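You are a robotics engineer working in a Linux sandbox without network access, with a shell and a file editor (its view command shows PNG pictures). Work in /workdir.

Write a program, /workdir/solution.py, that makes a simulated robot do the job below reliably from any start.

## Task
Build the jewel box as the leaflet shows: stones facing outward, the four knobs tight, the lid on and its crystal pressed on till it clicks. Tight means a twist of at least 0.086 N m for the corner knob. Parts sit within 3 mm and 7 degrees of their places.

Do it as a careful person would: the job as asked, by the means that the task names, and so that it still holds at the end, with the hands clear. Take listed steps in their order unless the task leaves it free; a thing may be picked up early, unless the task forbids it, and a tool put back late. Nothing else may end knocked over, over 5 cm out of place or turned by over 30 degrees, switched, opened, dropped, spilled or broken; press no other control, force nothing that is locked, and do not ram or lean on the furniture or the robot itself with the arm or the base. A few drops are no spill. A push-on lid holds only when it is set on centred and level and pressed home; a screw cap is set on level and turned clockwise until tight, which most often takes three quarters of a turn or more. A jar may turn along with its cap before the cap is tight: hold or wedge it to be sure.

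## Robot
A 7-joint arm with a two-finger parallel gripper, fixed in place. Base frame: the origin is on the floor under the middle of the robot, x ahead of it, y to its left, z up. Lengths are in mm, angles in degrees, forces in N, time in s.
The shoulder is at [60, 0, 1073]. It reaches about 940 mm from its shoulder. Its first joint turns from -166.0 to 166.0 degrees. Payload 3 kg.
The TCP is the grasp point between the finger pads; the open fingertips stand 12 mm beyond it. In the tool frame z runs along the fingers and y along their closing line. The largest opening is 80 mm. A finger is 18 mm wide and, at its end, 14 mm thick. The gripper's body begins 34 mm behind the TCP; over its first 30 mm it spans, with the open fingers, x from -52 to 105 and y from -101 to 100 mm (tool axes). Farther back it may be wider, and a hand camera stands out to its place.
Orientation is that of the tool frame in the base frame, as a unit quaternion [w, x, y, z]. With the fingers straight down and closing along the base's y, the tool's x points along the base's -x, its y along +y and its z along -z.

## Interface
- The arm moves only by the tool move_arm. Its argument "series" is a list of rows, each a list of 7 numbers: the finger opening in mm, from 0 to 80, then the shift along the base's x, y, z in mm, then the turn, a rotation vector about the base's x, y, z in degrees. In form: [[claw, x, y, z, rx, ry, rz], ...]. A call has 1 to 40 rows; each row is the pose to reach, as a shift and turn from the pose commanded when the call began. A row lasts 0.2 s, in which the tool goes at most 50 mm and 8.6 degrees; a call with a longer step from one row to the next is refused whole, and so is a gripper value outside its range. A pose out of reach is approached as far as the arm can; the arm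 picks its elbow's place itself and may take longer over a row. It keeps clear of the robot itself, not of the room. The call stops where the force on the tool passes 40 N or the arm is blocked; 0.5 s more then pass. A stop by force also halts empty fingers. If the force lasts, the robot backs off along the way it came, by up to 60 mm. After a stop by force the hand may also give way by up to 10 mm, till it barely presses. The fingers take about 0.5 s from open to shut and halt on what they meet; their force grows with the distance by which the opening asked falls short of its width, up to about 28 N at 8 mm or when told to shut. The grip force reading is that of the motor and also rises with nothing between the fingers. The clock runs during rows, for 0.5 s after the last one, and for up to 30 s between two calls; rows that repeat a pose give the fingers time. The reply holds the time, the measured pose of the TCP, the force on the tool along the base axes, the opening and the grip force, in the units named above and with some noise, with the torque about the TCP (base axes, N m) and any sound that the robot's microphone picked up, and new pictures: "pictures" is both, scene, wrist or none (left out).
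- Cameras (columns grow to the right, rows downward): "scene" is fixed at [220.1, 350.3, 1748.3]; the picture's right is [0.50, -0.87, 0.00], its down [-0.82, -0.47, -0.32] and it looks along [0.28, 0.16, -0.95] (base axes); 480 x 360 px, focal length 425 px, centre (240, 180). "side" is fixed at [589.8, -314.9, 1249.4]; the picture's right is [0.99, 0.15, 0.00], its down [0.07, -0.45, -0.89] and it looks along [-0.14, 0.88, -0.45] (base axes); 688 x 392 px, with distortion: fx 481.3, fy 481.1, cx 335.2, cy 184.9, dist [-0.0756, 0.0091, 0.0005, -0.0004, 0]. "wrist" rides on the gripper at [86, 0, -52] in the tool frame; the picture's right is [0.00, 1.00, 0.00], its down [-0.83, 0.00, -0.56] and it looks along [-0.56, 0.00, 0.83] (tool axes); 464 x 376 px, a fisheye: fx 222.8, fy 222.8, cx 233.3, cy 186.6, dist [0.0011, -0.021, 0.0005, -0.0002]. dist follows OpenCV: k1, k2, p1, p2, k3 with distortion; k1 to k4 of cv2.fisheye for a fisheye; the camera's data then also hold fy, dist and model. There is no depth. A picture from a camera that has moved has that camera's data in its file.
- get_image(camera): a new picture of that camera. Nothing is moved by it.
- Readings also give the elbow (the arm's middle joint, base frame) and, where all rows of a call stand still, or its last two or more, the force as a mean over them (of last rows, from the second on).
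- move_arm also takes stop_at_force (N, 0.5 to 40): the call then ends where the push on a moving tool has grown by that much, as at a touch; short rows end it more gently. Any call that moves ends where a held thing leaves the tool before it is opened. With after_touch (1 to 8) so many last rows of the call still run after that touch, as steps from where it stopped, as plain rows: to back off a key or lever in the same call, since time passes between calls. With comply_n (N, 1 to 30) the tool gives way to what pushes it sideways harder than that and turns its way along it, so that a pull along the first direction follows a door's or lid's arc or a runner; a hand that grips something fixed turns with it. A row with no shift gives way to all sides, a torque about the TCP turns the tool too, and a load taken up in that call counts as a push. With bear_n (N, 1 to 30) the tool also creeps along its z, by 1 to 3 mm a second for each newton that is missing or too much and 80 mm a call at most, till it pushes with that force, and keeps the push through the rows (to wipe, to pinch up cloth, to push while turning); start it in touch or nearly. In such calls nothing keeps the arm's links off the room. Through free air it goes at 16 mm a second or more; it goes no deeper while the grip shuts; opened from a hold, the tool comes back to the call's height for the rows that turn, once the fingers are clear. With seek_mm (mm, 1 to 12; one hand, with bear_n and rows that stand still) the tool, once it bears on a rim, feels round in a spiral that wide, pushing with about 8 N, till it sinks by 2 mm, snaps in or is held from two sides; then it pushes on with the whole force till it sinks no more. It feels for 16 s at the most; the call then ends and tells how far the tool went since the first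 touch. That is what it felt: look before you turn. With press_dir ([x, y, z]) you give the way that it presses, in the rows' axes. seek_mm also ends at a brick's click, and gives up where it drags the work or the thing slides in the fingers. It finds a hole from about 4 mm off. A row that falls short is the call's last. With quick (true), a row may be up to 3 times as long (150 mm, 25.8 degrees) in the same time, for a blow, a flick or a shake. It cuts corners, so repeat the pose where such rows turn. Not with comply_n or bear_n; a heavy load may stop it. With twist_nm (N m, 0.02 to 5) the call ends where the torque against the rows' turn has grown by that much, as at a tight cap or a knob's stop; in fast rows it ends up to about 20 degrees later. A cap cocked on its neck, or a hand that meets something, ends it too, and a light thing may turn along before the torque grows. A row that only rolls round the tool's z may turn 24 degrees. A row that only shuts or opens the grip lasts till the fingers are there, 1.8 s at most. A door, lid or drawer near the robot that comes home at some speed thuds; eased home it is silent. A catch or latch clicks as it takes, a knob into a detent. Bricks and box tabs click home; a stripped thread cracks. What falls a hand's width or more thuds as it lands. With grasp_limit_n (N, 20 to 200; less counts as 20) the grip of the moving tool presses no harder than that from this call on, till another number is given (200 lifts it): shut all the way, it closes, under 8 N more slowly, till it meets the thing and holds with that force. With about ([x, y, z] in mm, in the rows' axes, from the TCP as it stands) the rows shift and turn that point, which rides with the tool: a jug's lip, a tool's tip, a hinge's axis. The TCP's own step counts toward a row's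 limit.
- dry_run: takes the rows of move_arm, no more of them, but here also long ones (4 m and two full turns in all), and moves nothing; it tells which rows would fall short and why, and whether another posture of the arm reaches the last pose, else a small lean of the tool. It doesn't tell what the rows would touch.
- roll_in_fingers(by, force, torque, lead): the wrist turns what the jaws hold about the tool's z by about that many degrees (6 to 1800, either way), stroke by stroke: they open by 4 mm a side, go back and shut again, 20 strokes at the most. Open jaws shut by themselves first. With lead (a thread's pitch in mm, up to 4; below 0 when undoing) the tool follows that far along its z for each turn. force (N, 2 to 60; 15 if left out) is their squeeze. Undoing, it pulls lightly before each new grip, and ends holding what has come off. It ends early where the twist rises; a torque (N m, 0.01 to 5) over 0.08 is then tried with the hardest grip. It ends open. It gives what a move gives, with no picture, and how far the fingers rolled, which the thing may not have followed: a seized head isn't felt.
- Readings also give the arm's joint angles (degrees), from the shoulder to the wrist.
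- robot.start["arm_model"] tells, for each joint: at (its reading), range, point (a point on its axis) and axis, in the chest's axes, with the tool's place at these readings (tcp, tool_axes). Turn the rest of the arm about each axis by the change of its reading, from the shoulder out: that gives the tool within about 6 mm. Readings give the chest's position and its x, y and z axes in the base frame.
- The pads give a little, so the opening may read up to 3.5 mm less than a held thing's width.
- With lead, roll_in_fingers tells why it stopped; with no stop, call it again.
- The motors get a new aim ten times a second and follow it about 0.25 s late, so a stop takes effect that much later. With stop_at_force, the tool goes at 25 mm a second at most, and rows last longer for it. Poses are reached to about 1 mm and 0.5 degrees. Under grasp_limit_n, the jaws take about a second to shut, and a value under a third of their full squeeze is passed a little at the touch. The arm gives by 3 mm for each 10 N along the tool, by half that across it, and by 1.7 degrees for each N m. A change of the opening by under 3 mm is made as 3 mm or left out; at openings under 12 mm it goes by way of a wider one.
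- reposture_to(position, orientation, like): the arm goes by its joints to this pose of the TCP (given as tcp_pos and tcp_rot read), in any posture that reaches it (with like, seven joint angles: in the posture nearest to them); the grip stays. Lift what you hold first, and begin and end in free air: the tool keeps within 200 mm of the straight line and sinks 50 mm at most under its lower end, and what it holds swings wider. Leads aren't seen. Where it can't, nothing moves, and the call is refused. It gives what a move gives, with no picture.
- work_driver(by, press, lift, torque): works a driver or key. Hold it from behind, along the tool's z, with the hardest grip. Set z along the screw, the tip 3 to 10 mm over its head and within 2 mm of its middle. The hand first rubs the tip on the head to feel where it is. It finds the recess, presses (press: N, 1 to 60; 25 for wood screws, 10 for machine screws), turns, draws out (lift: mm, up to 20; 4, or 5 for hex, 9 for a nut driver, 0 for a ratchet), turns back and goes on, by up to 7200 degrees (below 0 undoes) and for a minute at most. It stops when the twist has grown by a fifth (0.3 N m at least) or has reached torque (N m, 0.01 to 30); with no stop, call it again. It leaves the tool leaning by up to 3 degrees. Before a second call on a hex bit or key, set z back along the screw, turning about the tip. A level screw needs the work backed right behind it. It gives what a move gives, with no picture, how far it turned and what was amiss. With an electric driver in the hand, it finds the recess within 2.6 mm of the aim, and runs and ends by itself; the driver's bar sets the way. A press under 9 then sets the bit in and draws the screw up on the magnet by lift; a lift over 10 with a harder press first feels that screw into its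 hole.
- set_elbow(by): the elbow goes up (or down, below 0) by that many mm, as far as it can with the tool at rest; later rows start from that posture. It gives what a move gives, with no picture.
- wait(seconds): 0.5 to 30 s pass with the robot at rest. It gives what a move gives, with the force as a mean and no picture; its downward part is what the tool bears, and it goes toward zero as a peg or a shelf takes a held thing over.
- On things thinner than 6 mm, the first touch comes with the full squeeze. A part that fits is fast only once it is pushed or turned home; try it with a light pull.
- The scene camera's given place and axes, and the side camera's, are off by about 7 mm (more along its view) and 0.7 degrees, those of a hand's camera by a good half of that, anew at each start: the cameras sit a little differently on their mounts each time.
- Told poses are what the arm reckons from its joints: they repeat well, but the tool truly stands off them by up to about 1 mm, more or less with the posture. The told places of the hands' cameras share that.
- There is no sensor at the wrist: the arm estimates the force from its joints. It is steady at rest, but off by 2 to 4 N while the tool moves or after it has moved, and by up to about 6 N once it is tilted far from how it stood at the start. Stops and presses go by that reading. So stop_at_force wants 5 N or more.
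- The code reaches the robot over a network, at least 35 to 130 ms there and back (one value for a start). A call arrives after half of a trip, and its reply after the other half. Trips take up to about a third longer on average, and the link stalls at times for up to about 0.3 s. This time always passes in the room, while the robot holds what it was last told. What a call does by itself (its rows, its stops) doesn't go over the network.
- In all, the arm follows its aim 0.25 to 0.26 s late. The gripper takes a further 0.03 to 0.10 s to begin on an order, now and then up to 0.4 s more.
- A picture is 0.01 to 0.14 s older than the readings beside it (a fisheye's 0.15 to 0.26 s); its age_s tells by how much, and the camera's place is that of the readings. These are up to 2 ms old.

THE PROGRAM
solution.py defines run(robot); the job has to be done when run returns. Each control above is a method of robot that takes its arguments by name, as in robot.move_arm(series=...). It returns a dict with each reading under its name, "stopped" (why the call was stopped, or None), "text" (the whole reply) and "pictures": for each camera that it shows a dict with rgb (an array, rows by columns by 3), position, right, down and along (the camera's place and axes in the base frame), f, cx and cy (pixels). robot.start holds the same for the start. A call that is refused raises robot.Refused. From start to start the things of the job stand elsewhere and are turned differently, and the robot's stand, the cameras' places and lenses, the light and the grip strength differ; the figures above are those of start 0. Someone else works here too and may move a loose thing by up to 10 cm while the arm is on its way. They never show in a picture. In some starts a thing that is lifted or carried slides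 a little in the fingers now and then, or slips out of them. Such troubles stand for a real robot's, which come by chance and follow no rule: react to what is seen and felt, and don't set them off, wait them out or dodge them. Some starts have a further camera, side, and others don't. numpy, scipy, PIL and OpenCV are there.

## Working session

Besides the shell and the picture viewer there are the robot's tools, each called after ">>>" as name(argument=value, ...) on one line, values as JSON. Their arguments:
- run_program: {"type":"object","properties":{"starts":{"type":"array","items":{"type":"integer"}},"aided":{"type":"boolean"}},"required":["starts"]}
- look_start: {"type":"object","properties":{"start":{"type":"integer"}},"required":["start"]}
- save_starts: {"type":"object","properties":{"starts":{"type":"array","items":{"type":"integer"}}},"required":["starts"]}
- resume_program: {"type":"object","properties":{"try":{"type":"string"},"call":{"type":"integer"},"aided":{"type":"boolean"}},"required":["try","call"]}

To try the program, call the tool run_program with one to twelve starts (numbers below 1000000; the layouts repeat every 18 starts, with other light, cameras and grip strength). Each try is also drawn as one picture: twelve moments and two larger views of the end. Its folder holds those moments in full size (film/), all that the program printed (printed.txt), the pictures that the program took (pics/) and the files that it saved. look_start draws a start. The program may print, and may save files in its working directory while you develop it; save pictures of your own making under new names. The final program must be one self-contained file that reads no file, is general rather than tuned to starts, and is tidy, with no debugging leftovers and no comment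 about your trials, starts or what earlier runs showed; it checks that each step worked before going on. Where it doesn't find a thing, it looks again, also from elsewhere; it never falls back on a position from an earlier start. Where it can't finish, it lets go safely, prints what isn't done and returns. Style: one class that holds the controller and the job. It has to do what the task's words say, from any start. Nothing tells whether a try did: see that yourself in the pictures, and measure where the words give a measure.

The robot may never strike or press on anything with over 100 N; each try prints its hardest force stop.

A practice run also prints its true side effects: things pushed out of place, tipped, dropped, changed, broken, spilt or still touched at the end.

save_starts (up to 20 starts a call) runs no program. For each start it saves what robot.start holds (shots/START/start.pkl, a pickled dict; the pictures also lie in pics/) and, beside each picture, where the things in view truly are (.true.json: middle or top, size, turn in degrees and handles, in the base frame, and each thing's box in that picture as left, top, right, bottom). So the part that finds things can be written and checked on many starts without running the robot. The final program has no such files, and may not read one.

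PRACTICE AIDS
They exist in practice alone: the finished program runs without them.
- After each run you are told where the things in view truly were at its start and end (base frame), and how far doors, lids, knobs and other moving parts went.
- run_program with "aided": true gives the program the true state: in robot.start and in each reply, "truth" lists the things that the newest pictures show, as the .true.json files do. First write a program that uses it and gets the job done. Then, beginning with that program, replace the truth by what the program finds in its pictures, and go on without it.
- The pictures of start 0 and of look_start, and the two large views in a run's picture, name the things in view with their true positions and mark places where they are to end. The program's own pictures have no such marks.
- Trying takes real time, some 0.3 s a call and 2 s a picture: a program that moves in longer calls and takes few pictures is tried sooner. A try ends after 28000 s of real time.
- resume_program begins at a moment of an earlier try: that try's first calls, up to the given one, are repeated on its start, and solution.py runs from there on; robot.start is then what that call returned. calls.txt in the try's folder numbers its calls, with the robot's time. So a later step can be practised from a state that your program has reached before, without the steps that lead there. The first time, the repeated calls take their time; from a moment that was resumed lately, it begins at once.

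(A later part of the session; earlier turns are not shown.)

```bash
cd /workdir; ls; wc -l src/*.py; cat mk.sh; cat lg.sh
```

```text
__pycache__
a.log
a.txt
b.log
b.txt
dbg.py
dev.py
e1.py
e2.py
e3.py
e4.py
ed.py
lg.sh
lst.py
m0.pkl
m0z.pkl
mk.sh
mont.py
o1.txt
o2.txt
old
pics
runs
shots
solution.py
src
src_019
start0
t1.py
t10.py
t11.py
t12.py
t13.py
t14.py
t15.py
t16.py
t17.py
t2.py
t20.py
t21.py
t22.py
t3.py
t30.py
t31.py
t32.py
t33.py
t34.py
t35.py
t36.py
t37.py
t38.py
t4.py
t40.py
t41.py
t42.py
t43.py
t44.py
t45.py
t46.py
t47.py
t48.py
t49.py
t5.py
t6.py
t7.py
t8.py
t9.py
top.log
v
x2.py
x3.py
x4.py
x5.py
x6.py
x7.py
x8.py
xlib.py
   99 src/a_geom.py
  229 src/b_shapes.py
  219 src/c_vision.py
  285 src/c_with_search.py
  102 src/d_arm.py
  177 src/e_job.py
  778 src/f_builder.py
 1889 total
#!/bin/sh
cat /workdir/src/*.py /workdir/dbg.py /workdir/$1 > /workdir/solution.py && python -m py_compile /workdir/solution.py
#!/bin/sh
# lg.sh run from to
grep -v 'elbow ' runs/$1/out.txt | grep -v "elbow'" | sed 's/\] [^]]*| elbow.*/]/' | awk -v a=$2 -v b=$3 '$1>=a && $1<=b' | cut -c1-${4:-135}
```

```bash
cd /workdir; cat src/d_arm.py src/e_job.py
```

```text
# ---------------------------------------------------------------- kinematics

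def reported_pose(reply):
    return pose(reply["tcp_pos"], Rotation.from_quat(np.roll(reply["tcp_rot"], -1)).as_matrix())


def make_arm(start):
    model = start["arm_model"]
    chest = pose(start["chest position"], np.array(start["chest axes"]).T)
    axes = unit(np.array(model["axis"]) @ chest[:3, :3].T)
    cross = np.array([np.cross(np.eye(3), a) for a in axes])
    return Record(at=np.array(model["at"]), limits=np.array(model["range"]), axes=axes, cross=cross,
                  points=apply(chest, model["point"]), tool=reported_pose(start))


def forward(arm, joints):
    """The tool's pose, and each joint's point and axis."""
    angles = np.radians(joints - arm.at)[:, None, None]
    turns = np.eye(3) + np.sin(angles) * arm.cross + (1 - np.cos(angles)) * (arm.cross @ arm.cross)
    R, t, points, axes = np.eye(3), np.zeros(3), [], []
    for spin, point, axis in zip(turns, arm.points, arm.axes):
        points.append(R @ point + t)
        axes.append(R @ axis)
        R = R @ spin
        t = points[-1] - R @ point
    return pose(t, R) @ arm.tool, np.array(points), np.array(axes)


def heading_of(T):
    return bearing(-aligned(T, Z, -Z)[:3, 0])


def joints_for(arm, T, caution=1.0):
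    """Joint angles that reach the pose with the elbow up and some room to every limit, or None."""
    azimuth = bearing(T[:3, 3] - 150 * T[:3, 2] - arm.points[0])
    joints = np.array([azimuth, 10, 0, 115, 0, 55, wrap(azimuth - heading_of(T))])
    moving = [0, 1, 3, 4, 5, 6]
    for _ in range(25):
        now, points, axes = forward(arm, joints)
        error = difference(T, now) * [1, 1, 1, 4, 4, 4]
        if np.linalg.norm(error) < 0.5:
            break
        slopes = np.hstack([np.radians(np.cross(axes, now[:3, 3] - points)), 4 * axes])[moving]
        step = np.linalg.solve(slopes @ slopes.T + 0.02 * np.eye(6), slopes @ error)
        joints[moving] += step * min(1, 25 / np.abs(step).max())
    else:
        return None
    joints[6] = arm.limits[6].mean() + wrap(joints[6] - arm.limits[6].mean())
    low, high = arm.limits.T + caution * np.array([[8, 8, 8, 32, 35, 15, 15], [-8, -8, -8, -5, -35, -8, -15]])
    return joints if ((low < joints) & (joints < high)).all() else None


def strain(joints):
    """A cost for postures near the joints' ends or near a straight wrist; about 1 is still harmless."""
    beyond = [(55 - joints[3]) / 10, (joints[3] - 160) / 4, (abs(joints[4]) - 60) / 25, (15 - joints[5]) / 10,
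              (abs(joints[6] + 45) - 90) / 30]
    return float(np.maximum(beyond, 0).sum())


def glide(start, end, roll=None, step=45.0, count=None):
    """Poses from start to end, each at most a row apart; roll picks the way round about the fingers' axis."""
    leans = [rotvec(T @ inverse(aligned(T, Z, -Z))) for T in (start, end)]
    first = heading_of(start)
    swing = wrap(heading_of(end) - first)
    if roll is not None:
        swing += 360 * round((roll - swing) / 360)
    angle = abs(swing) + np.linalg.norm(leans[1] - leans[0])
    count = count or int(max(1, np.ceil(distance(start, end) / step), np.ceil(angle / 8.3)))
    return [nudged(tool_pose((1 - t) * start[:3, 3] + t * end[:3, 3], first + t * swing),
                   np.r_[0, 0, 0, (1 - t) * leans[0] + t * leans[1]]) for t in np.arange(1, count + 1) / count]


def make_world(mat, things):
    """Points all over the things, to keep the hand clear of."""
    return Record(mat=mat, cloud=np.vstack([apply(t.pose, t.shape.cloud) for t in (mat, *things)]).astype(np.float32))


def hand_corners(tool, boxes):
    return apply(tool, np.where(lattice((0, 1), (0, 1), (0, 1))[:, None], boxes[:, 1], boxes[:, 0]).reshape(-1, 3))


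def clearance(world, tool, boxes, enough=30.0):
    """The least gap between the boxes, given in the tool's axes, and the world."""
    points = hand_corners(tool, boxes)
    near = ((world.cloud > points.min(0) - enough) & (world.cloud < points.max(0) + enough)).all(1)
    local = apply(inverse(tool), world.cloud[near]).T.astype(np.float32)
    gap = min(enough, (points[:, 2] - ground(world.mat, points)).min() + 2)
    for low, high in boxes.astype(np.float32)[..., None]:
        gap = min(gap, np.maximum(low - local, local - high).max(0).min(initial=enough))
    return float(gap)


def room(world, tool, opening, least=0.0):
    """The hand's least gap to the world at a pose and on the way down to it."""
    gap = np.inf
    for rise in (0, 8, 20, 40, 70):
        gap = min(gap, clearance(world, raised(tool, rise), hand_boxes(opening), 8))
        if gap < least:
            break
    return gap


# ---------------------------------------------------------------- the job

STEPS = ([("post", flat(x, y, FLOOR, 180 + 90 * k)) for k, (x, y) in enumerate(RODS)]
         + [("long panel", flat(0, -41, FLOOR, 0)), ("long panel", flat(0, 41, FLOOR, 180)),
            ("short panel", flat(56, 0, FLOOR, 90)), ("short panel", flat(-56, 0, FLOOR, -90)),
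            ("long divider", flat(0, 0, FLOOR, 0)), ("short divider", flat(0, 0, FLOOR, 90)),
            ("frame", flat(0, 0, FLOOR + POST_HEIGHT, 0))]
         + [("knob", flat(x, y, FRAME_TOP, 0)) for x, y in RODS]
         + [("lid", flat(0, 0, FRAME_TOP - 4, 0)), ("crystal", flat(0, 0, FRAME_TOP + 17, 0))])
SEARCH_ORDER = ["base", "frame", "lid", *PLATES, "post", *GEMS]
SURVEYS = [[(-240, -120, 240, 90), (0, -40, 240, 90), (240, -70, 240, 90), (200, 20, 220, 170), (-200, 20, 220, 10),
            (20, -80, 220, 265)],
           [(-300, 10, 200, 110), (-110, 20, 200, 70), (110, 20, 200, 110), (330, 10, 200, 70), (300, -130, 200, 180),
            (60, -150, 200, 200), (-60, -150, 200, -20), (-280, -130, 200, 0)]]

WIDTHS = {"post": 20, "long panel": 4, "short panel": 4, "long divider": 3, "short divider": 3, "frame": 19.5,
          "knob": 18.6, "lid": 17.5, "crystal": 21.3}
PITCHES = (0, -14, -29, 14, 27, 38, 47)  # the hand's leans that still let it reach down to the table
PAD = 3.5  # from the TCP to the middle of the pads, along the fingers
EMPTY = 1.2  # shut fingers that read less hold nothing
SEATED = 2.5  # a part that stops no farther over its seat is down
PROBED = 3.3  # the same for a part whose top is felt with the fingertips
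ASIDES = [(0, 1.4), (0, -1.4), (1.4, 0), (-1.4, 0), (1.8, 1.8), (-1.8, -1.8), (1.8, -1.8), (-1.8, 1.8)]
RIDE = 6.0  # how far over its seat a knob stands before its thread takes
ENTERED = {"knob": 7.4, "crystal": 5.0}  # over its seat, for a gem whose hole has found the rod or pin
PITCH = 1.0  # of the knobs' thread
KNOB_TWIST = 0.12  # N m, well over the 0.086 that counts as tight
ATTEMPTS = 6


def pinch(point, heading, pitch=0.0):
    """The tool's pose with the middle of the pads at the point."""
    return tool_pose(point, heading, pitch) @ shift(z=-PAD)


def grasps(kind):
    """Tool poses in the axes of an upright part, each with a cost; deep, central and straight is cheapest."""
    if kind == "frame":
        rails = [((x, side * 41.25, 3.5), heading, abs(x) / 4) for x, side, heading in lattice((0, -24, 24), (1, -1), (0, 180))]
        rails += [((side * 56.25, y, 3.5), heading, 3 + abs(y) / 4) for y, side, heading in lattice((0, -14, 14), (1, -1), (90, -90))]
        return [(raised(pinch(point, heading, pitch), by + abs(pitch) / 12), cost + by + abs(pitch) / 3)
                for point, heading, cost in rails for by, pitch in lattice((0, 5.5), (0, -20, 20))]
    if kind in GEMS:
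        return [(pinch((0, 0, 11.5), heading), 0) for heading in range(0, 360, 15)]
    if kind == "lid":
        return [(pinch((0, 0, 19 + abs(pitch) / 12), heading, pitch), abs(pitch) / 6)
                for heading, pitch in lattice(range(0, 360, 15), [0, -12, 12, -22, 22, 32])]
    if kind == "post":
        options = lattice([0], [17, 12], range(0, 360, 90), range(-48, 49, 12))
    else:
        options = lattice([0, -14, 14, -24, 24], [16, 11], [0, 180], range(-40, 41, 10))
    top = SHAPES[kind].size[2]
    return [(pinch((x, 0, top - depth), heading, pitch), abs(x) / 10 + abs(pitch) / 6 + (17 - depth) / 4)
            for x, depth, heading, pitch in options]


def span(part, T):
    """How wide the part is between the fingers of a tool at the pose."""
    return WIDTHS[part.kind] if tilt(part) < 20 else float(np.ptp(apply(part.pose, part.shape.points) @ T[:3, 1]))


def gape(part, T):
    """How far the fingers open to go round the part."""
    return span(part, T) + (10 if part.kind in GEMS else 14)


def lowest_point(T, opening):
    return hand_corners(T, hand_boxes(opening))[:, 2].min()


def righting(axis, T):
    """The turn about the closing line of a tool at the pose that brings the axis upright."""
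    return np.degrees(np.arctan2(np.cross(axis, Z) @ T[:3, 1], axis[2]))


def regrasps(part, mat):
    """Ways to take a part that can't go in as it lies: tool pose, turn about the closing line, cost."""
    kind, axis, lean = part.kind, part.pose[:3, 2], tilt(part)
    if kind not in GEMS and lean < 20:
        return [(part.pose @ G, 0, cost) for G, cost in grasps(kind)]
    if kind not in ("post", *GEMS):
        return plate_regrasps(part, mat) if kind in PLATES else []
    first = bearing(axis if 20 < lean < 170 else mat.pose[:3, 0])
    if kind in GEMS:
        holds = [(heading, along, 0, abs(along) / 3) for heading in range(0, 360, 10) for along in (0, -4, 4)]
        holds += [(heading, 0, cant, 8) for heading in range(0, 360, 15) for cant in (-10, 10)]
    else:
        holds = [(heading, along, 0, (14 - along) / 3) for heading in (0, 180) for along in (14, 0, -12)]
        holds += [(heading, 0, 0, 6) for heading in (90, 270)]
    options = []
    for (heading, along, cant, cost), pitch in itertools.product(holds, PITCHES):
        ahead = turn(Z, first + heading * (kind in GEMS))[:3, 0]
        T = pinch(middle(part) + along * ahead + Z * (kind in GEMS), first + heading, pitch) @ turn(X, cant)
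        lowest = lowest_point(T, gape(part, T))
        under = float(ground(mat, middle(part)))
        for lift in {max(0, level + 1.5 - lowest) for level in (under, mat.pose[2, 3], under + 12 * (kind == "post"))}:
            if lift < (12 if kind == "post" else 8):
                askew = abs(wrap(heading, 90)) / 10 * (20 < lean < 170)
                options.append((raised(T, lift), 0, cost + lift + 25 * (lean > 20) + abs(pitch) / 10 + askew))
                if not cant and (lean > 170 or lean > 20 and heading % 180 == 0):
                    options += [(raised(T, lift), swing, cost + lift + more) for swing, more in swings(part, T, pitch)]
    return options


def swings(part, T, pitch):
    """Turns about the closing line that stand a part up, or lay a knob that is on its head on its side; with costs."""
    lean, needed = tilt(part), righting(part.pose[:3, 2], T)
    if part.kind == "post":
        return [(needed, 0)]
    wanted = np.array([1, -1] if lean > 170 else [np.sign(needed)]) * (abs(needed) - 85 * (lean > 104))
    possible = np.clip(wanted, min(PITCHES) - pitch, max(PITCHES) - pitch)
    return [(swing, missing / 2) for swing, missing in zip(possible, np.abs(wanted - possible)) if missing < 26]


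def plate_regrasps(plate, mat):
    """A fallen plate is taken by its long edges and stood on end; one on end is taken by its faces and set upright."""
    (length, _, height), up = plate.shape.size, plate.pose[:3, 2]
    floor = apply(plate.pose, plate.shape.points)[:, 2].min()
    options = []
    for side, heading, pitch, inset in lattice((1, -1), (0, 180), (*PITCHES, -45, -58, 60, 70, 78), (13, 24, 35, 46)):
        end = side * plate.pose[:3, 0]
        point = middle(plate) + (length / 2 - inset) * end
        if inset > length / 2:
            continue
        if end[2] > 0.7:
            T = pinch(point + (height / 2 - 14) * up, bearing(up) + heading, pitch)
            ways = [(T, righting(up, T), inset / 8 + abs(pitch + righting(up, T)) / 12)]
        elif end[2] > -0.7 and abs(pitch) < 50:
            T = pinch(point, bearing(end) + heading, pitch)
            low = [raised(T, level - lowest_point(T, height + 14)) for level in {floor, max(floor, mat.pose[2, 3])}]
            cost = inset / 8 + abs(pitch) / 6
            ways = [(U, swing, cost + 25 * (swing == 0) + 3 * (U[2, 3] - min(V[2, 3] for V in low)))
                    for U in low for swing in (righting(end, T), 0)]
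        else:
            continue
        options += [(T, swing, cost) for T, swing, cost in ways if abs(pitch + swing) < 80]
    return options


def swung(part, T, swing):
    """The part's pose over the origin after it is taken at T, swung and lowered; None if the hand is in the way."""
    grip = inverse(T) @ part.pose
    turned = T @ turn(Y, swing) @ grip
    if part.kind not in GEMS or not swing and tilt(part) < 20:
        turned = levelled(turned)
    turned = shift(*-apply(turned, part.shape.middle)) @ turned
    turned = raised(turned, -apply(turned, part.shape.points)[:, 2].min())
    fall = max(0, 1 - lowest_point(turned @ inverse(grip), gape(part, T)))
    return raised(turned, fall) if fall < (5 if part.kind not in PLATES else 1.5) else None


def fingertip_poses(part):
    """Tool poses, with costs, in which the lowest edge of the shut fingers lies on the part's top."""
    spots = [(0, -41), (0, 41), (-56, 0), (56, 0)] if part.kind == "frame" else [(0, 0)]
    tops = [(*apply(part.pose, part.shape.middle + (x, y, 0))[:2], top_of(part)) for x, y in spots]
    return [(tool_pose(top, heading, pitch) @ shift(9 * np.sign(pitch), 0, -12), abs(pitch) / 3)
            for top in tops for heading, pitch in lattice(range(0, 360, 20), (0, -20, 20, 38))]


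def bounds(part, T):
    """Level axes for the part at the pose, and the box round it in these."""
    points = apply(inverse(levelled(T)) @ T, part.shape.points)
    return levelled(T), np.array([[points.min(0), points.max(0)]])


def head_toward(part, direction):
    """The pose of a post or plate, whose head and foot look alike, with its head on the side of the direction."""
    pivot = unit(X + Y) if part.kind == "post" else Y
    return part.pose if part.pose[:3, 2] @ direction >= 0 else part.pose @ shift(z=part.shape.size[2]) @ turn(pivot, 180)


def equal_turns(kind):
    """Turns about its own upright axis after which a part is the same."""
    step = 45 if kind in GEMS else 360 if kind == "post" or "panel" in kind else 180
    return [turn(Z, yaw) for yaw in range(0, 360, step)]
```

```bash
cd /workdir; sed -n 1,400p src/f_builder.py
```

```text
class Setback(Exception):
    """A step went wrong in a way that a fresh look and another attempt may mend."""


class Builder:
    """Drives the arm, keeps track of the parts and builds the box."""

    def __init__(self, robot):
        self.robot, self.reply = robot, robot.start
        self.arm, self.aim = make_arm(robot.start), reported_pose(robot.start)
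        self.opening = float(robot.start["opening"])
        self.mount, self.gains = np.eye(4), np.ones(3)
        self.mat = self.leaflet = self.base = self.held = self.grip = self.taken_from = self.missed = None
        self.parts, self.failed, self.heard, self.width, self.jolted = [], [], "", 0.0, False

    # ------------------------------------------------------------ moving

    @property
    def tool(self):
        return reported_pose(self.reply)

    @property
    def mounted(self):
        return [part for part in self.parts if part.seat is not None]

    @property
    def loose(self):
        return [part for part in self.parts if part.seat is None and part is not self.base]

    def others(self, *left_out):
        """The things in the room, without the held one and those left out."""
        things = [self.leaflet, *self.parts]
        return [t for t in things if t and t is not self.held and not any(t is u for u in left_out)]

    def take_reply(self, reply, resync=False):
        self.reply = reply
        self.heard += str(reply.get("heard", ""))
        if resync or reply["stopped"] or "out of reach" in reply["text"]:
            self.aim = self.tool
        if self.held:
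            self.held.pose = self.tool @ self.grip
            if "left the tool" in reply["text"] or reply["opening"] < EMPTY:
                part, self.held = self.held, None
                part.pose = rested(part.kind, part.pose, self.mat)
                raise Setback(f"the {part.kind} slipped out of the fingers")

    def move(self, poses, opening=None, **options):
        """Runs the tool through the poses. Returns whether a touch, asked for in the options, ended the move."""
        self.opening = self.opening if opening is None else float(np.clip(opening, 0, 80))
        pictures = options.pop("pictures", "none")
        for first in range(0, len(poses), 20):
            batch = poses[first:first + 20]
            rows = [[self.opening, *difference(T, self.aim).tolist()] for T in batch]
            reply = self.robot.move_arm(series=rows, pictures=pictures if first + 20 >= len(poses) else "none", **options)
            self.aim = batch[-1]
            self.take_reply(reply, resync="bear_n" in options)
            if reply["stopped"] and options:
                return True
            if reply["stopped"] or "out of reach" in reply["text"]:
                raise Setback(f"the arm stopped on its way: {reply['stopped'] or 'out of reach'}")
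        return False

    def go(self, poses, opening=None, **options):
        """A move through free air that comes to rest; what the tool then stands off its aim is counted in."""
        self.move([*poses, poses[-1], poses[-1]], opening, **options)
        error, slack = difference(self.tool, self.aim), np.array([0.5, 0.5, 0.5, 0.3, 0.3, 0.3])
        self.aim = nudged(self.aim, error - np.clip(error, -slack, slack))

    def feel(self, T, force=8, slow=8):
        """Goes straight to the pose, slowly, and the last stretch more so. Returns whether it touched something first."""
        near = nudged(T, np.r_[unit(difference(self.aim, T)[:3]) * min(slow, distance(self.aim, T)), 0, 0, 0])
        return self.move(glide(self.aim, near, step=5) + glide(near, T, step=2), stop_at_force=force)

    def rise(self, by):
        self.go(glide(self.aim, raised(self.aim, by), step=15))

    def set_fingers(self, opening):
        self.move([self.aim] * 2, opening)

    def hand(self, opening):
        """Boxes for the hand and what it holds, with room under that for sliding."""
        boxes = hand_boxes(opening)
        if self.held:
            points = apply(self.grip, self.held.shape.points)
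            boxes = np.vstack([hand_boxes(self.reply["opening"]), [[points.min(0), points.max(0) + 6 * Z]]])
        return boxes

    def route(self, T, roll, boxes):
        """The legs of the lowest way to the pose that stays clear of things and within reach; else the best one."""
        world, best = make_world(self.mat, self.others()), (-np.inf, None)
        wanted = min(clearance(world, end, boxes, 25) for end in (self.aim, T)) - 1
        for level in max(self.aim[2, 3], T[2, 3]) + np.array([-np.inf, 0, 30, 60, 100, 150, 200]):
            start, end = (raised(U, max(level - U[2, 3], 0)) for U in (self.aim, T))
            halfway = glide(start, end, roll, count=2)[0]
            for swerve in (0, 70, -70):
                bend = shift(*swerve * unit((halfway[:3, 3] - self.arm.points[0]) * [1, 1, 0])) @ halfway
                across = [(start, bend, roll / 2), (bend, end, roll / 2)] if swerve else [(start, end, roll)]
                legs = [(self.aim, start, 0), *across, (end, T, 0)]
                margin = min(clearance(world, U, boxes, 25) for leg in legs for U in glide(*leg, step=20)) - wanted
                if margin > best[0]:
                    passed = [U for leg in legs for U in glide(*leg)][:-1:2]
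                    margin = min(margin, 0) - 4 * any(joints_for(self.arm, U, 0.3) is None for U in passed)
                if margin > best[0]:
                    best = margin, legs
                if margin >= 0:
                    return legs
        self.note("route", best[0], wanted)
        if best[0] + wanted < 0:
            raise Setback("there is no free way for the hand")
        return best[1]

    def lift_elbow(self):
        """Brings an elbow that has drifted aside back up."""
        joints = joints_for(self.arm, self.tool, 0)
        if joints is not None:
            by = forward(self.arm, joints)[1][3, 2] - forward(self.arm, np.array(self.reply["joint angles"]))[1][3, 2]
            self.note("elbow", by, self.reply["joint angles"], self.reply["elbow"])
            self.take_reply(self.robot.set_elbow(by=0.9 * by))
            self.note("elbow'", self.reply["joint angles"], self.reply["elbow"], self.reply["text"][-100:])

    def travel(self, T, opening=None, **options):
        """Goes from free air to free air, as directly as the things in between allow."""
        joints = joints_for(self.arm, T)
        if joints is None:
            raise Setback("the place is out of reach")
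        if abs(self.reply["joint angles"][2]) > 30:
            self.lift_elbow()
        now = self.reply["joint angles"]
        roll = (joints[0] - joints[6]) - (now[0] + 0.9 * now[2] - now[6])
        path = []
        for start, end, leg_roll in self.route(T, roll, self.hand(max(self.opening, opening or 0))):
            if np.abs(difference(start, end)).max() > 0.01 or abs(leg_roll) > 180:
                path += glide(start, end, leg_roll, 25 if end[2, 3] < start[2, 3] - 20 else 45) + [end]
        self.go(path[:-1] or [T], opening, **options)

    # ------------------------------------------------------------ looking

    def view(self):
        """The wrist picture of the last reply."""
        view = develop(make_view(self.reply["pictures"]["wrist"]), self.gains)
        view.eye = view.told @ self.mount
        view.hand = [Record(shape=hand_shape(round(self.reply["opening"])), pose=self.tool)]
        if self.held:
            view.hand.append(make_thing(self.held.kind, self.held.pose))
        return view

    def look_from(self, poses):
        """Pictures from the poses, each raised and drawn into easier reach as far as need be."""
        world, boxes = make_world(self.mat, self.others()), self.hand(80)
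        places = []
        for T in poses:
            outward = (T[:3, 3] - self.arm.points[0]) * [1, 1, 0]
            easier = unit(outward) * np.sign(550 - np.linalg.norm(outward))
            for pull, rise in sorted(lattice(range(0, 200, 20), range(0, 120, 15)), key=sum):
                U = shift(*(pull * easier + rise * Z)) @ T
                if clearance(world, U, boxes) > 18 and (joints := joints_for(self.arm, U)) is not None:
                    places.append((joints[6], U))
                    break
        views = []
        while places:
            places.sort(key=lambda place: -abs(place[0] - self.reply["joint angles"][6]))
            self.travel(places.pop()[1], None if self.held else 80, pictures="wrist")
            views.append(self.view())
        if not views:
            raise Setback("there is no place to look from")
        return views

    def look_round(self, thing, count=3, turned=0):
        """Pictures of the thing from several sides."""
        centre = middle(thing)
        place = (*centre[:2], top_of(thing) + (40 if thing.kind == "base" else 60))
        first = bearing(centre - self.arm.points[0]) + 55 + turned
        spread = {2: (-75, 75), 3: (-120, 0, 120), 4: (-135, -45, 45, 130)}[count]
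        return self.look_from([tool_pose(place, first + side) for side in spread])

    def survey(self, round_number=0):
        shots = SURVEYS[round_number % len(SURVEYS)]
        return self.look_from([self.mat.pose @ tool_pose((x, y, z), heading, 10) for x, y, z, heading in shots])

    def find_workplace(self):
        """Finds the mat and the leaflet, and takes the first survey of the table."""
        pictures = self.robot.start["pictures"]
        first = [develop(make_view(pictures[camera]), self.gains) for camera in ("scene", "wrist")]
        self.mat, score = find_mat(first)
        for side in (45, -45):
            if score < 0.4:
                self.go(glide(self.aim, turn(Z, side) @ reported_pose(self.robot.start)), pictures="both")
                first = [develop(make_view(self.reply["pictures"][camera]), self.gains) for camera in ("scene", "wrist")]
                self.mat, score = find_mat(first)
        if score < 0.4:
            raise Setback("the mat is not to be seen")
        self.leaflet = find_leaflet(first[:1], self.mat)
        views = self.survey()
        self.mat, _ = find_mat(views)
        self.gains = felt_gains(views, self.mat)
        views = [develop(view, self.gains) for view in views]
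        fit(self.mat, views, (), (30, 30, 30, 0.01, 0.01, 5), (24, 18, 12, 8, 6, 4, 3, 3))
        self.leaflet = find_leaflet([first[0], *views], self.mat)
        return views

    def find_parts(self, views, kinds=SEARCH_ORDER):
        """Adds the parts of the kit that the views show and that are not known yet."""
        for kind in kinds:
            wanted = max(1, sum(kind == step for step, _ in STEPS))
            while sum(part.kind == kind for part in self.parts) < wanted:
                scene = make_scene(views, self.others())
                part = (locate(kind, racks_for(kind, self.mat), scene, self.mat)
                        or locate(kind, search(kind, scene, self.mat, count=3), scene, self.mat))
                if not part:
                    break
                if kind == "post":
                    outward = self.mat.pose[:3, :2] @ (apply(inverse(self.mat.pose), middle(part))[:2] / MAT_SIZE) ** 7
                    part.pose = head_toward(part, unit(outward) + 2 * Z)
                self.parts.append(part)

    def calibrate(self):
        """Measures the base, and with it how the camera sits on the hand."""
        place = (*self.base.pose[:2, 3], self.base.pose[2, 3] + 135)
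        outward = bearing(self.base.pose[:3, 3] - self.arm.points[0])
        views = self.look_round(self.base, 4)
        views += self.look_from([tool_pose(place, outward + 90, pitch) @ shift(x=-pitch) for pitch in (28, -22)])
        if not self.remeasure(self.base, views):
            return False
        self.base.pose = aligned(self.base.pose, Z, Z)
        mount = fit_mount(self.mount, [self.base], views, self.others(self.base))
        shares = [edge_equations(view, self.base, self.others(self.base), 2)[3].mean() for view in views]
        if min(shares) < 0.5 * max(shares):
            return False
        self.mount = mount
        return True

    def prepare(self):
        views = self.find_workplace()
        for attempt in range(4):
            self.parts = []
            self.find_parts(views, ["base"])
            self.base = self.mat.base = next(iter(self.parts), None)
            if self.base and self.calibrate():
                break
            views = self.survey(attempt + 1)
        else:
            raise Setback("the base is not to be found")
        for view in views:
            view.eye = view.told @ self.mount
        self.mat.pose[2, 3] = self.base.pose[2, 3]
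        fit(self.mat, views, self.others(), (9, 9, 0.01, 0.01, 0.01, 2))
        settle_leaflet(self.leaflet, views, self.mat)
        self.find_parts(views)

    def remeasure(self, part, views):
        """Finds a loose part in close views, near where it was. Returns whether its pose is now clear."""
        scene = make_scene(views, self.others(part))
        found = locate(part.kind, [part.pose], scene, self.mat)
        if not found or found.score < 0.65:
            guesses = search(part.kind, scene, self.mat, middle(part), count=2)
            found = best_of(filter(None, [found, locate(part.kind, guesses, scene, self.mat)]))
        if not found:
            return False
        if part.kind in ("post", *PLATES):
            fall = part.pose[:3, 2] if tilt(part) > 45 else unit((middle(found) - middle(part)) * [1, 1, 0])
            notch = notch_side(found, scene) if "divider" in part.kind else 0
            found.pose = head_toward(found, fall + 2 * Z + 5 * notch)
        part.pose, part.score, yaw = found.pose, found.score, 0
        if part.kind == "post" and tilt(part) < 25:
            yaw = groove_turn(part, scene)
        elif part.kind.endswith("panel") and tilt(part) < 25:
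            yaw = stones_turn(part, scene)
        part.pose = part.pose @ turn(Z, yaw or 0)
        for rack in racks_for(part.kind, self.mat):
            if distance(rack, part.pose) < 4 and tilt(part) < 3:
                self.mat.pose = shift(*(part.pose - rack)[:2, 3]) @ self.mat.pose
        return yaw is not None

    def box_at(self, T, scene):
        """The base with all that is mounted on it, fitted to a scene from a rough pose, with its likeness as score."""
        box = joined(self.base, self.mounted)
        box.pose = rested("base", T, self.mat)
        fit(box, scene.views, scene.known, LEVEL, (9, 7, 5, 4, 3, 2))
        box.score = likeness(box, scene)
        return box

    def place_base(self, T):
        self.base.pose = T
        for part in self.mounted:
            part.pose = T @ part.seat

    def check_base(self, views, trust):
        """Whether the base stands where it did; if so, its pose is moved by the trusted share to where it is seen."""
        scene = make_scene(views, self.others(self.base, *self.mounted))
        box = joined(self.base, self.mounted)
        scores = []
        for aside in (shift(), shift(x=8), shift(x=-8), shift(y=8), shift(y=-8), turn(Z, 10), turn(Z, -10)):
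            box.pose = self.base.pose @ aside
            scores.append(likeness(box, scene))
        seen = make_thing("base", self.base.pose)
        edges = fit(seen, views, self.others(self.base), (2, 2, 0.01, 0.01, 0.01, 1), (5, 3, 2, 2))
        self.note("base", scores[0], max(scores[1:]), edges, difference(seen.pose, self.base.pose)[[0, 1, 5]])
        too_dark = edges < 0.17
        if scores[0] < (max(0.5, *scores) if too_dark else max(0.28, max(scores) - 0.03)):
            return False
        if not too_dark:
            if distance(seen.pose, self.base.pose) > 3:
                return False
            self.place_base(nudged(self.base.pose, trust * difference(seen.pose, self.base.pose)))
        return True

    def find_base(self):
        """Finds the base again after it has been moved."""
        for attempt in range(3):
            views = self.survey(attempt - 1) if attempt else self.look_round(self.base)
            scene = make_scene(views, self.others(self.base, *self.mounted))
            rim_level = make_thing("mat", raised(self.mat.pose, FLOOR + POST_HEIGHT))
            guesses = [self.base.pose, *search("base", scene, self.mat, count=2), *search("frame", scene, rim_level, count=2)]
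            boxes = [self.box_at(T @ turn(Z, yaw), scene) for T in guesses for yaw in (0, 180)]
            box = max(boxes, key=lambda box: box.score + 0.01 * (box.pose[:3, 0] @ self.base.pose[:3, 0]))
            if box.score > 0.4:
                self.place_base(box.pose)
                if self.check_base(self.look_round(self.base), 1):
                    return
        raise Setback("the base is not to be found")

    def measure_base(self):
        """Takes the base's pose afresh from all sides, as it may have been jolted."""
        views = self.look_round(self.base, 4)
        if not all(self.check_base(views, 1) for _ in range(2)):
            self.find_base()
        self.jolted = False

    def take_stock(self, round_number):
        """Surveys the table, forgets the loose parts that are no longer where they were, and finds missing ones."""
        views = self.survey(round_number)
        if not self.check_base(views, 0):
            self.find_base()
        for part in self.loose:
            scene = make_scene(views, self.others(part))
            if part is not self.held and exposure(part, scene) > 0.3 and likeness(part, scene) < 0.2:
                self.forget(part)
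        self.find_parts(views)

    def forget(self, part):
        self.parts = [other for other in self.parts if other is not part]

    def fetch(self, kind):
        """A loose part of the kind, freshly measured from close by."""
        for round_number in range(4):
            loose = [part for part in self.loose if part.kind == kind]
            if loose:
                part = min(loose, key=lambda p: (p.snags, tilt(p) > 20, distance(p.pose, self.base.pose)))
                if any(self.remeasure(part, self.look_round(part, 3, turned + 35 * part.snags)) for turned in (0, 50)):
                    return part
                self.forget(part)
            self.take_stock(round_number)
        raise Setback(f"no {kind} is to be found")

    def note(self, *words):
        pass

    # ------------------------------------------------------------ handling

    def effort(self, world, T, opening):
        """A cost for having the hand at a pose; infinite where it is out of reach or would touch something."""
        if any(np.abs(difference(T, U)).max() < 4 for U in self.failed):
            return np.inf
        gap = room(world, T, opening, 1.0)
        postures = [joints_for(self.arm, U) for U in (T, raised(T, 70))] if gap >= 1.0 else [None]
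        if any(joints is None for joints in postures):
            return np.inf
        return max(map(strain, postures)) + 2 * max(0, 4 - gap) + 0.1 * (8 - gap)

    def plan_install(self, part, target):
        """The grasp and the part's pose at its seat that are easiest together, or None."""
        width, best = WIDTHS[part.kind], (np.inf, None)
        source = make_world(self.mat, self.others())
        goal = make_world(self.mat, self.others(part))
        for G, cost in sorted(grasps(part.kind), key=lambda option: option[1]):
            if cost < best[0]:
                cost += self.effort(source, part.pose @ G, gape(part, G))
            for T in equal_turns(part.kind):
                if cost < best[0] and (total := cost + self.effort(goal, target @ T @ G, width + 9)) < best[0]:
                    best = total, (G, T)
        self.note("plan", best[0])
        return best[1]

    def free_spots(self, part):
        """Points of the mat for setting the part down, the roomiest first."""
        cloud = make_world(self.mat, self.others(part)).cloud[::3]
        half = MAT_SIZE / 2 - 20
        spots = apply(self.mat.pose, lattice(spaced(-half[0], half[0], 10), spaced(-half[1], half[1], 10), [0]))
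        gaps = [cKDTree(cloud[cloud[:, 2] > self.mat.pose[2, 3] + height, :2]).query(spots[:, :2])[0] for height in (2, 30)]
        reach = np.linalg.norm((spots - self.arm.points[0])[:, :2], axis=1)
        merit = np.minimum(gaps[0], 50) + np.minimum(gaps[1], 130) / 2 - np.maximum(np.abs(reach - 560) - 110, 0) / 2
        chosen = []
        for k in np.argsort(-merit):
            if gaps[0][k] > 19 and len(chosen) < 24 and all(np.linalg.norm(spots[k] - spot) > 30 for spot in chosen):
                chosen.append(spots[k])
        return chosen

    def free_places(self, part, turned, spots, world):
```

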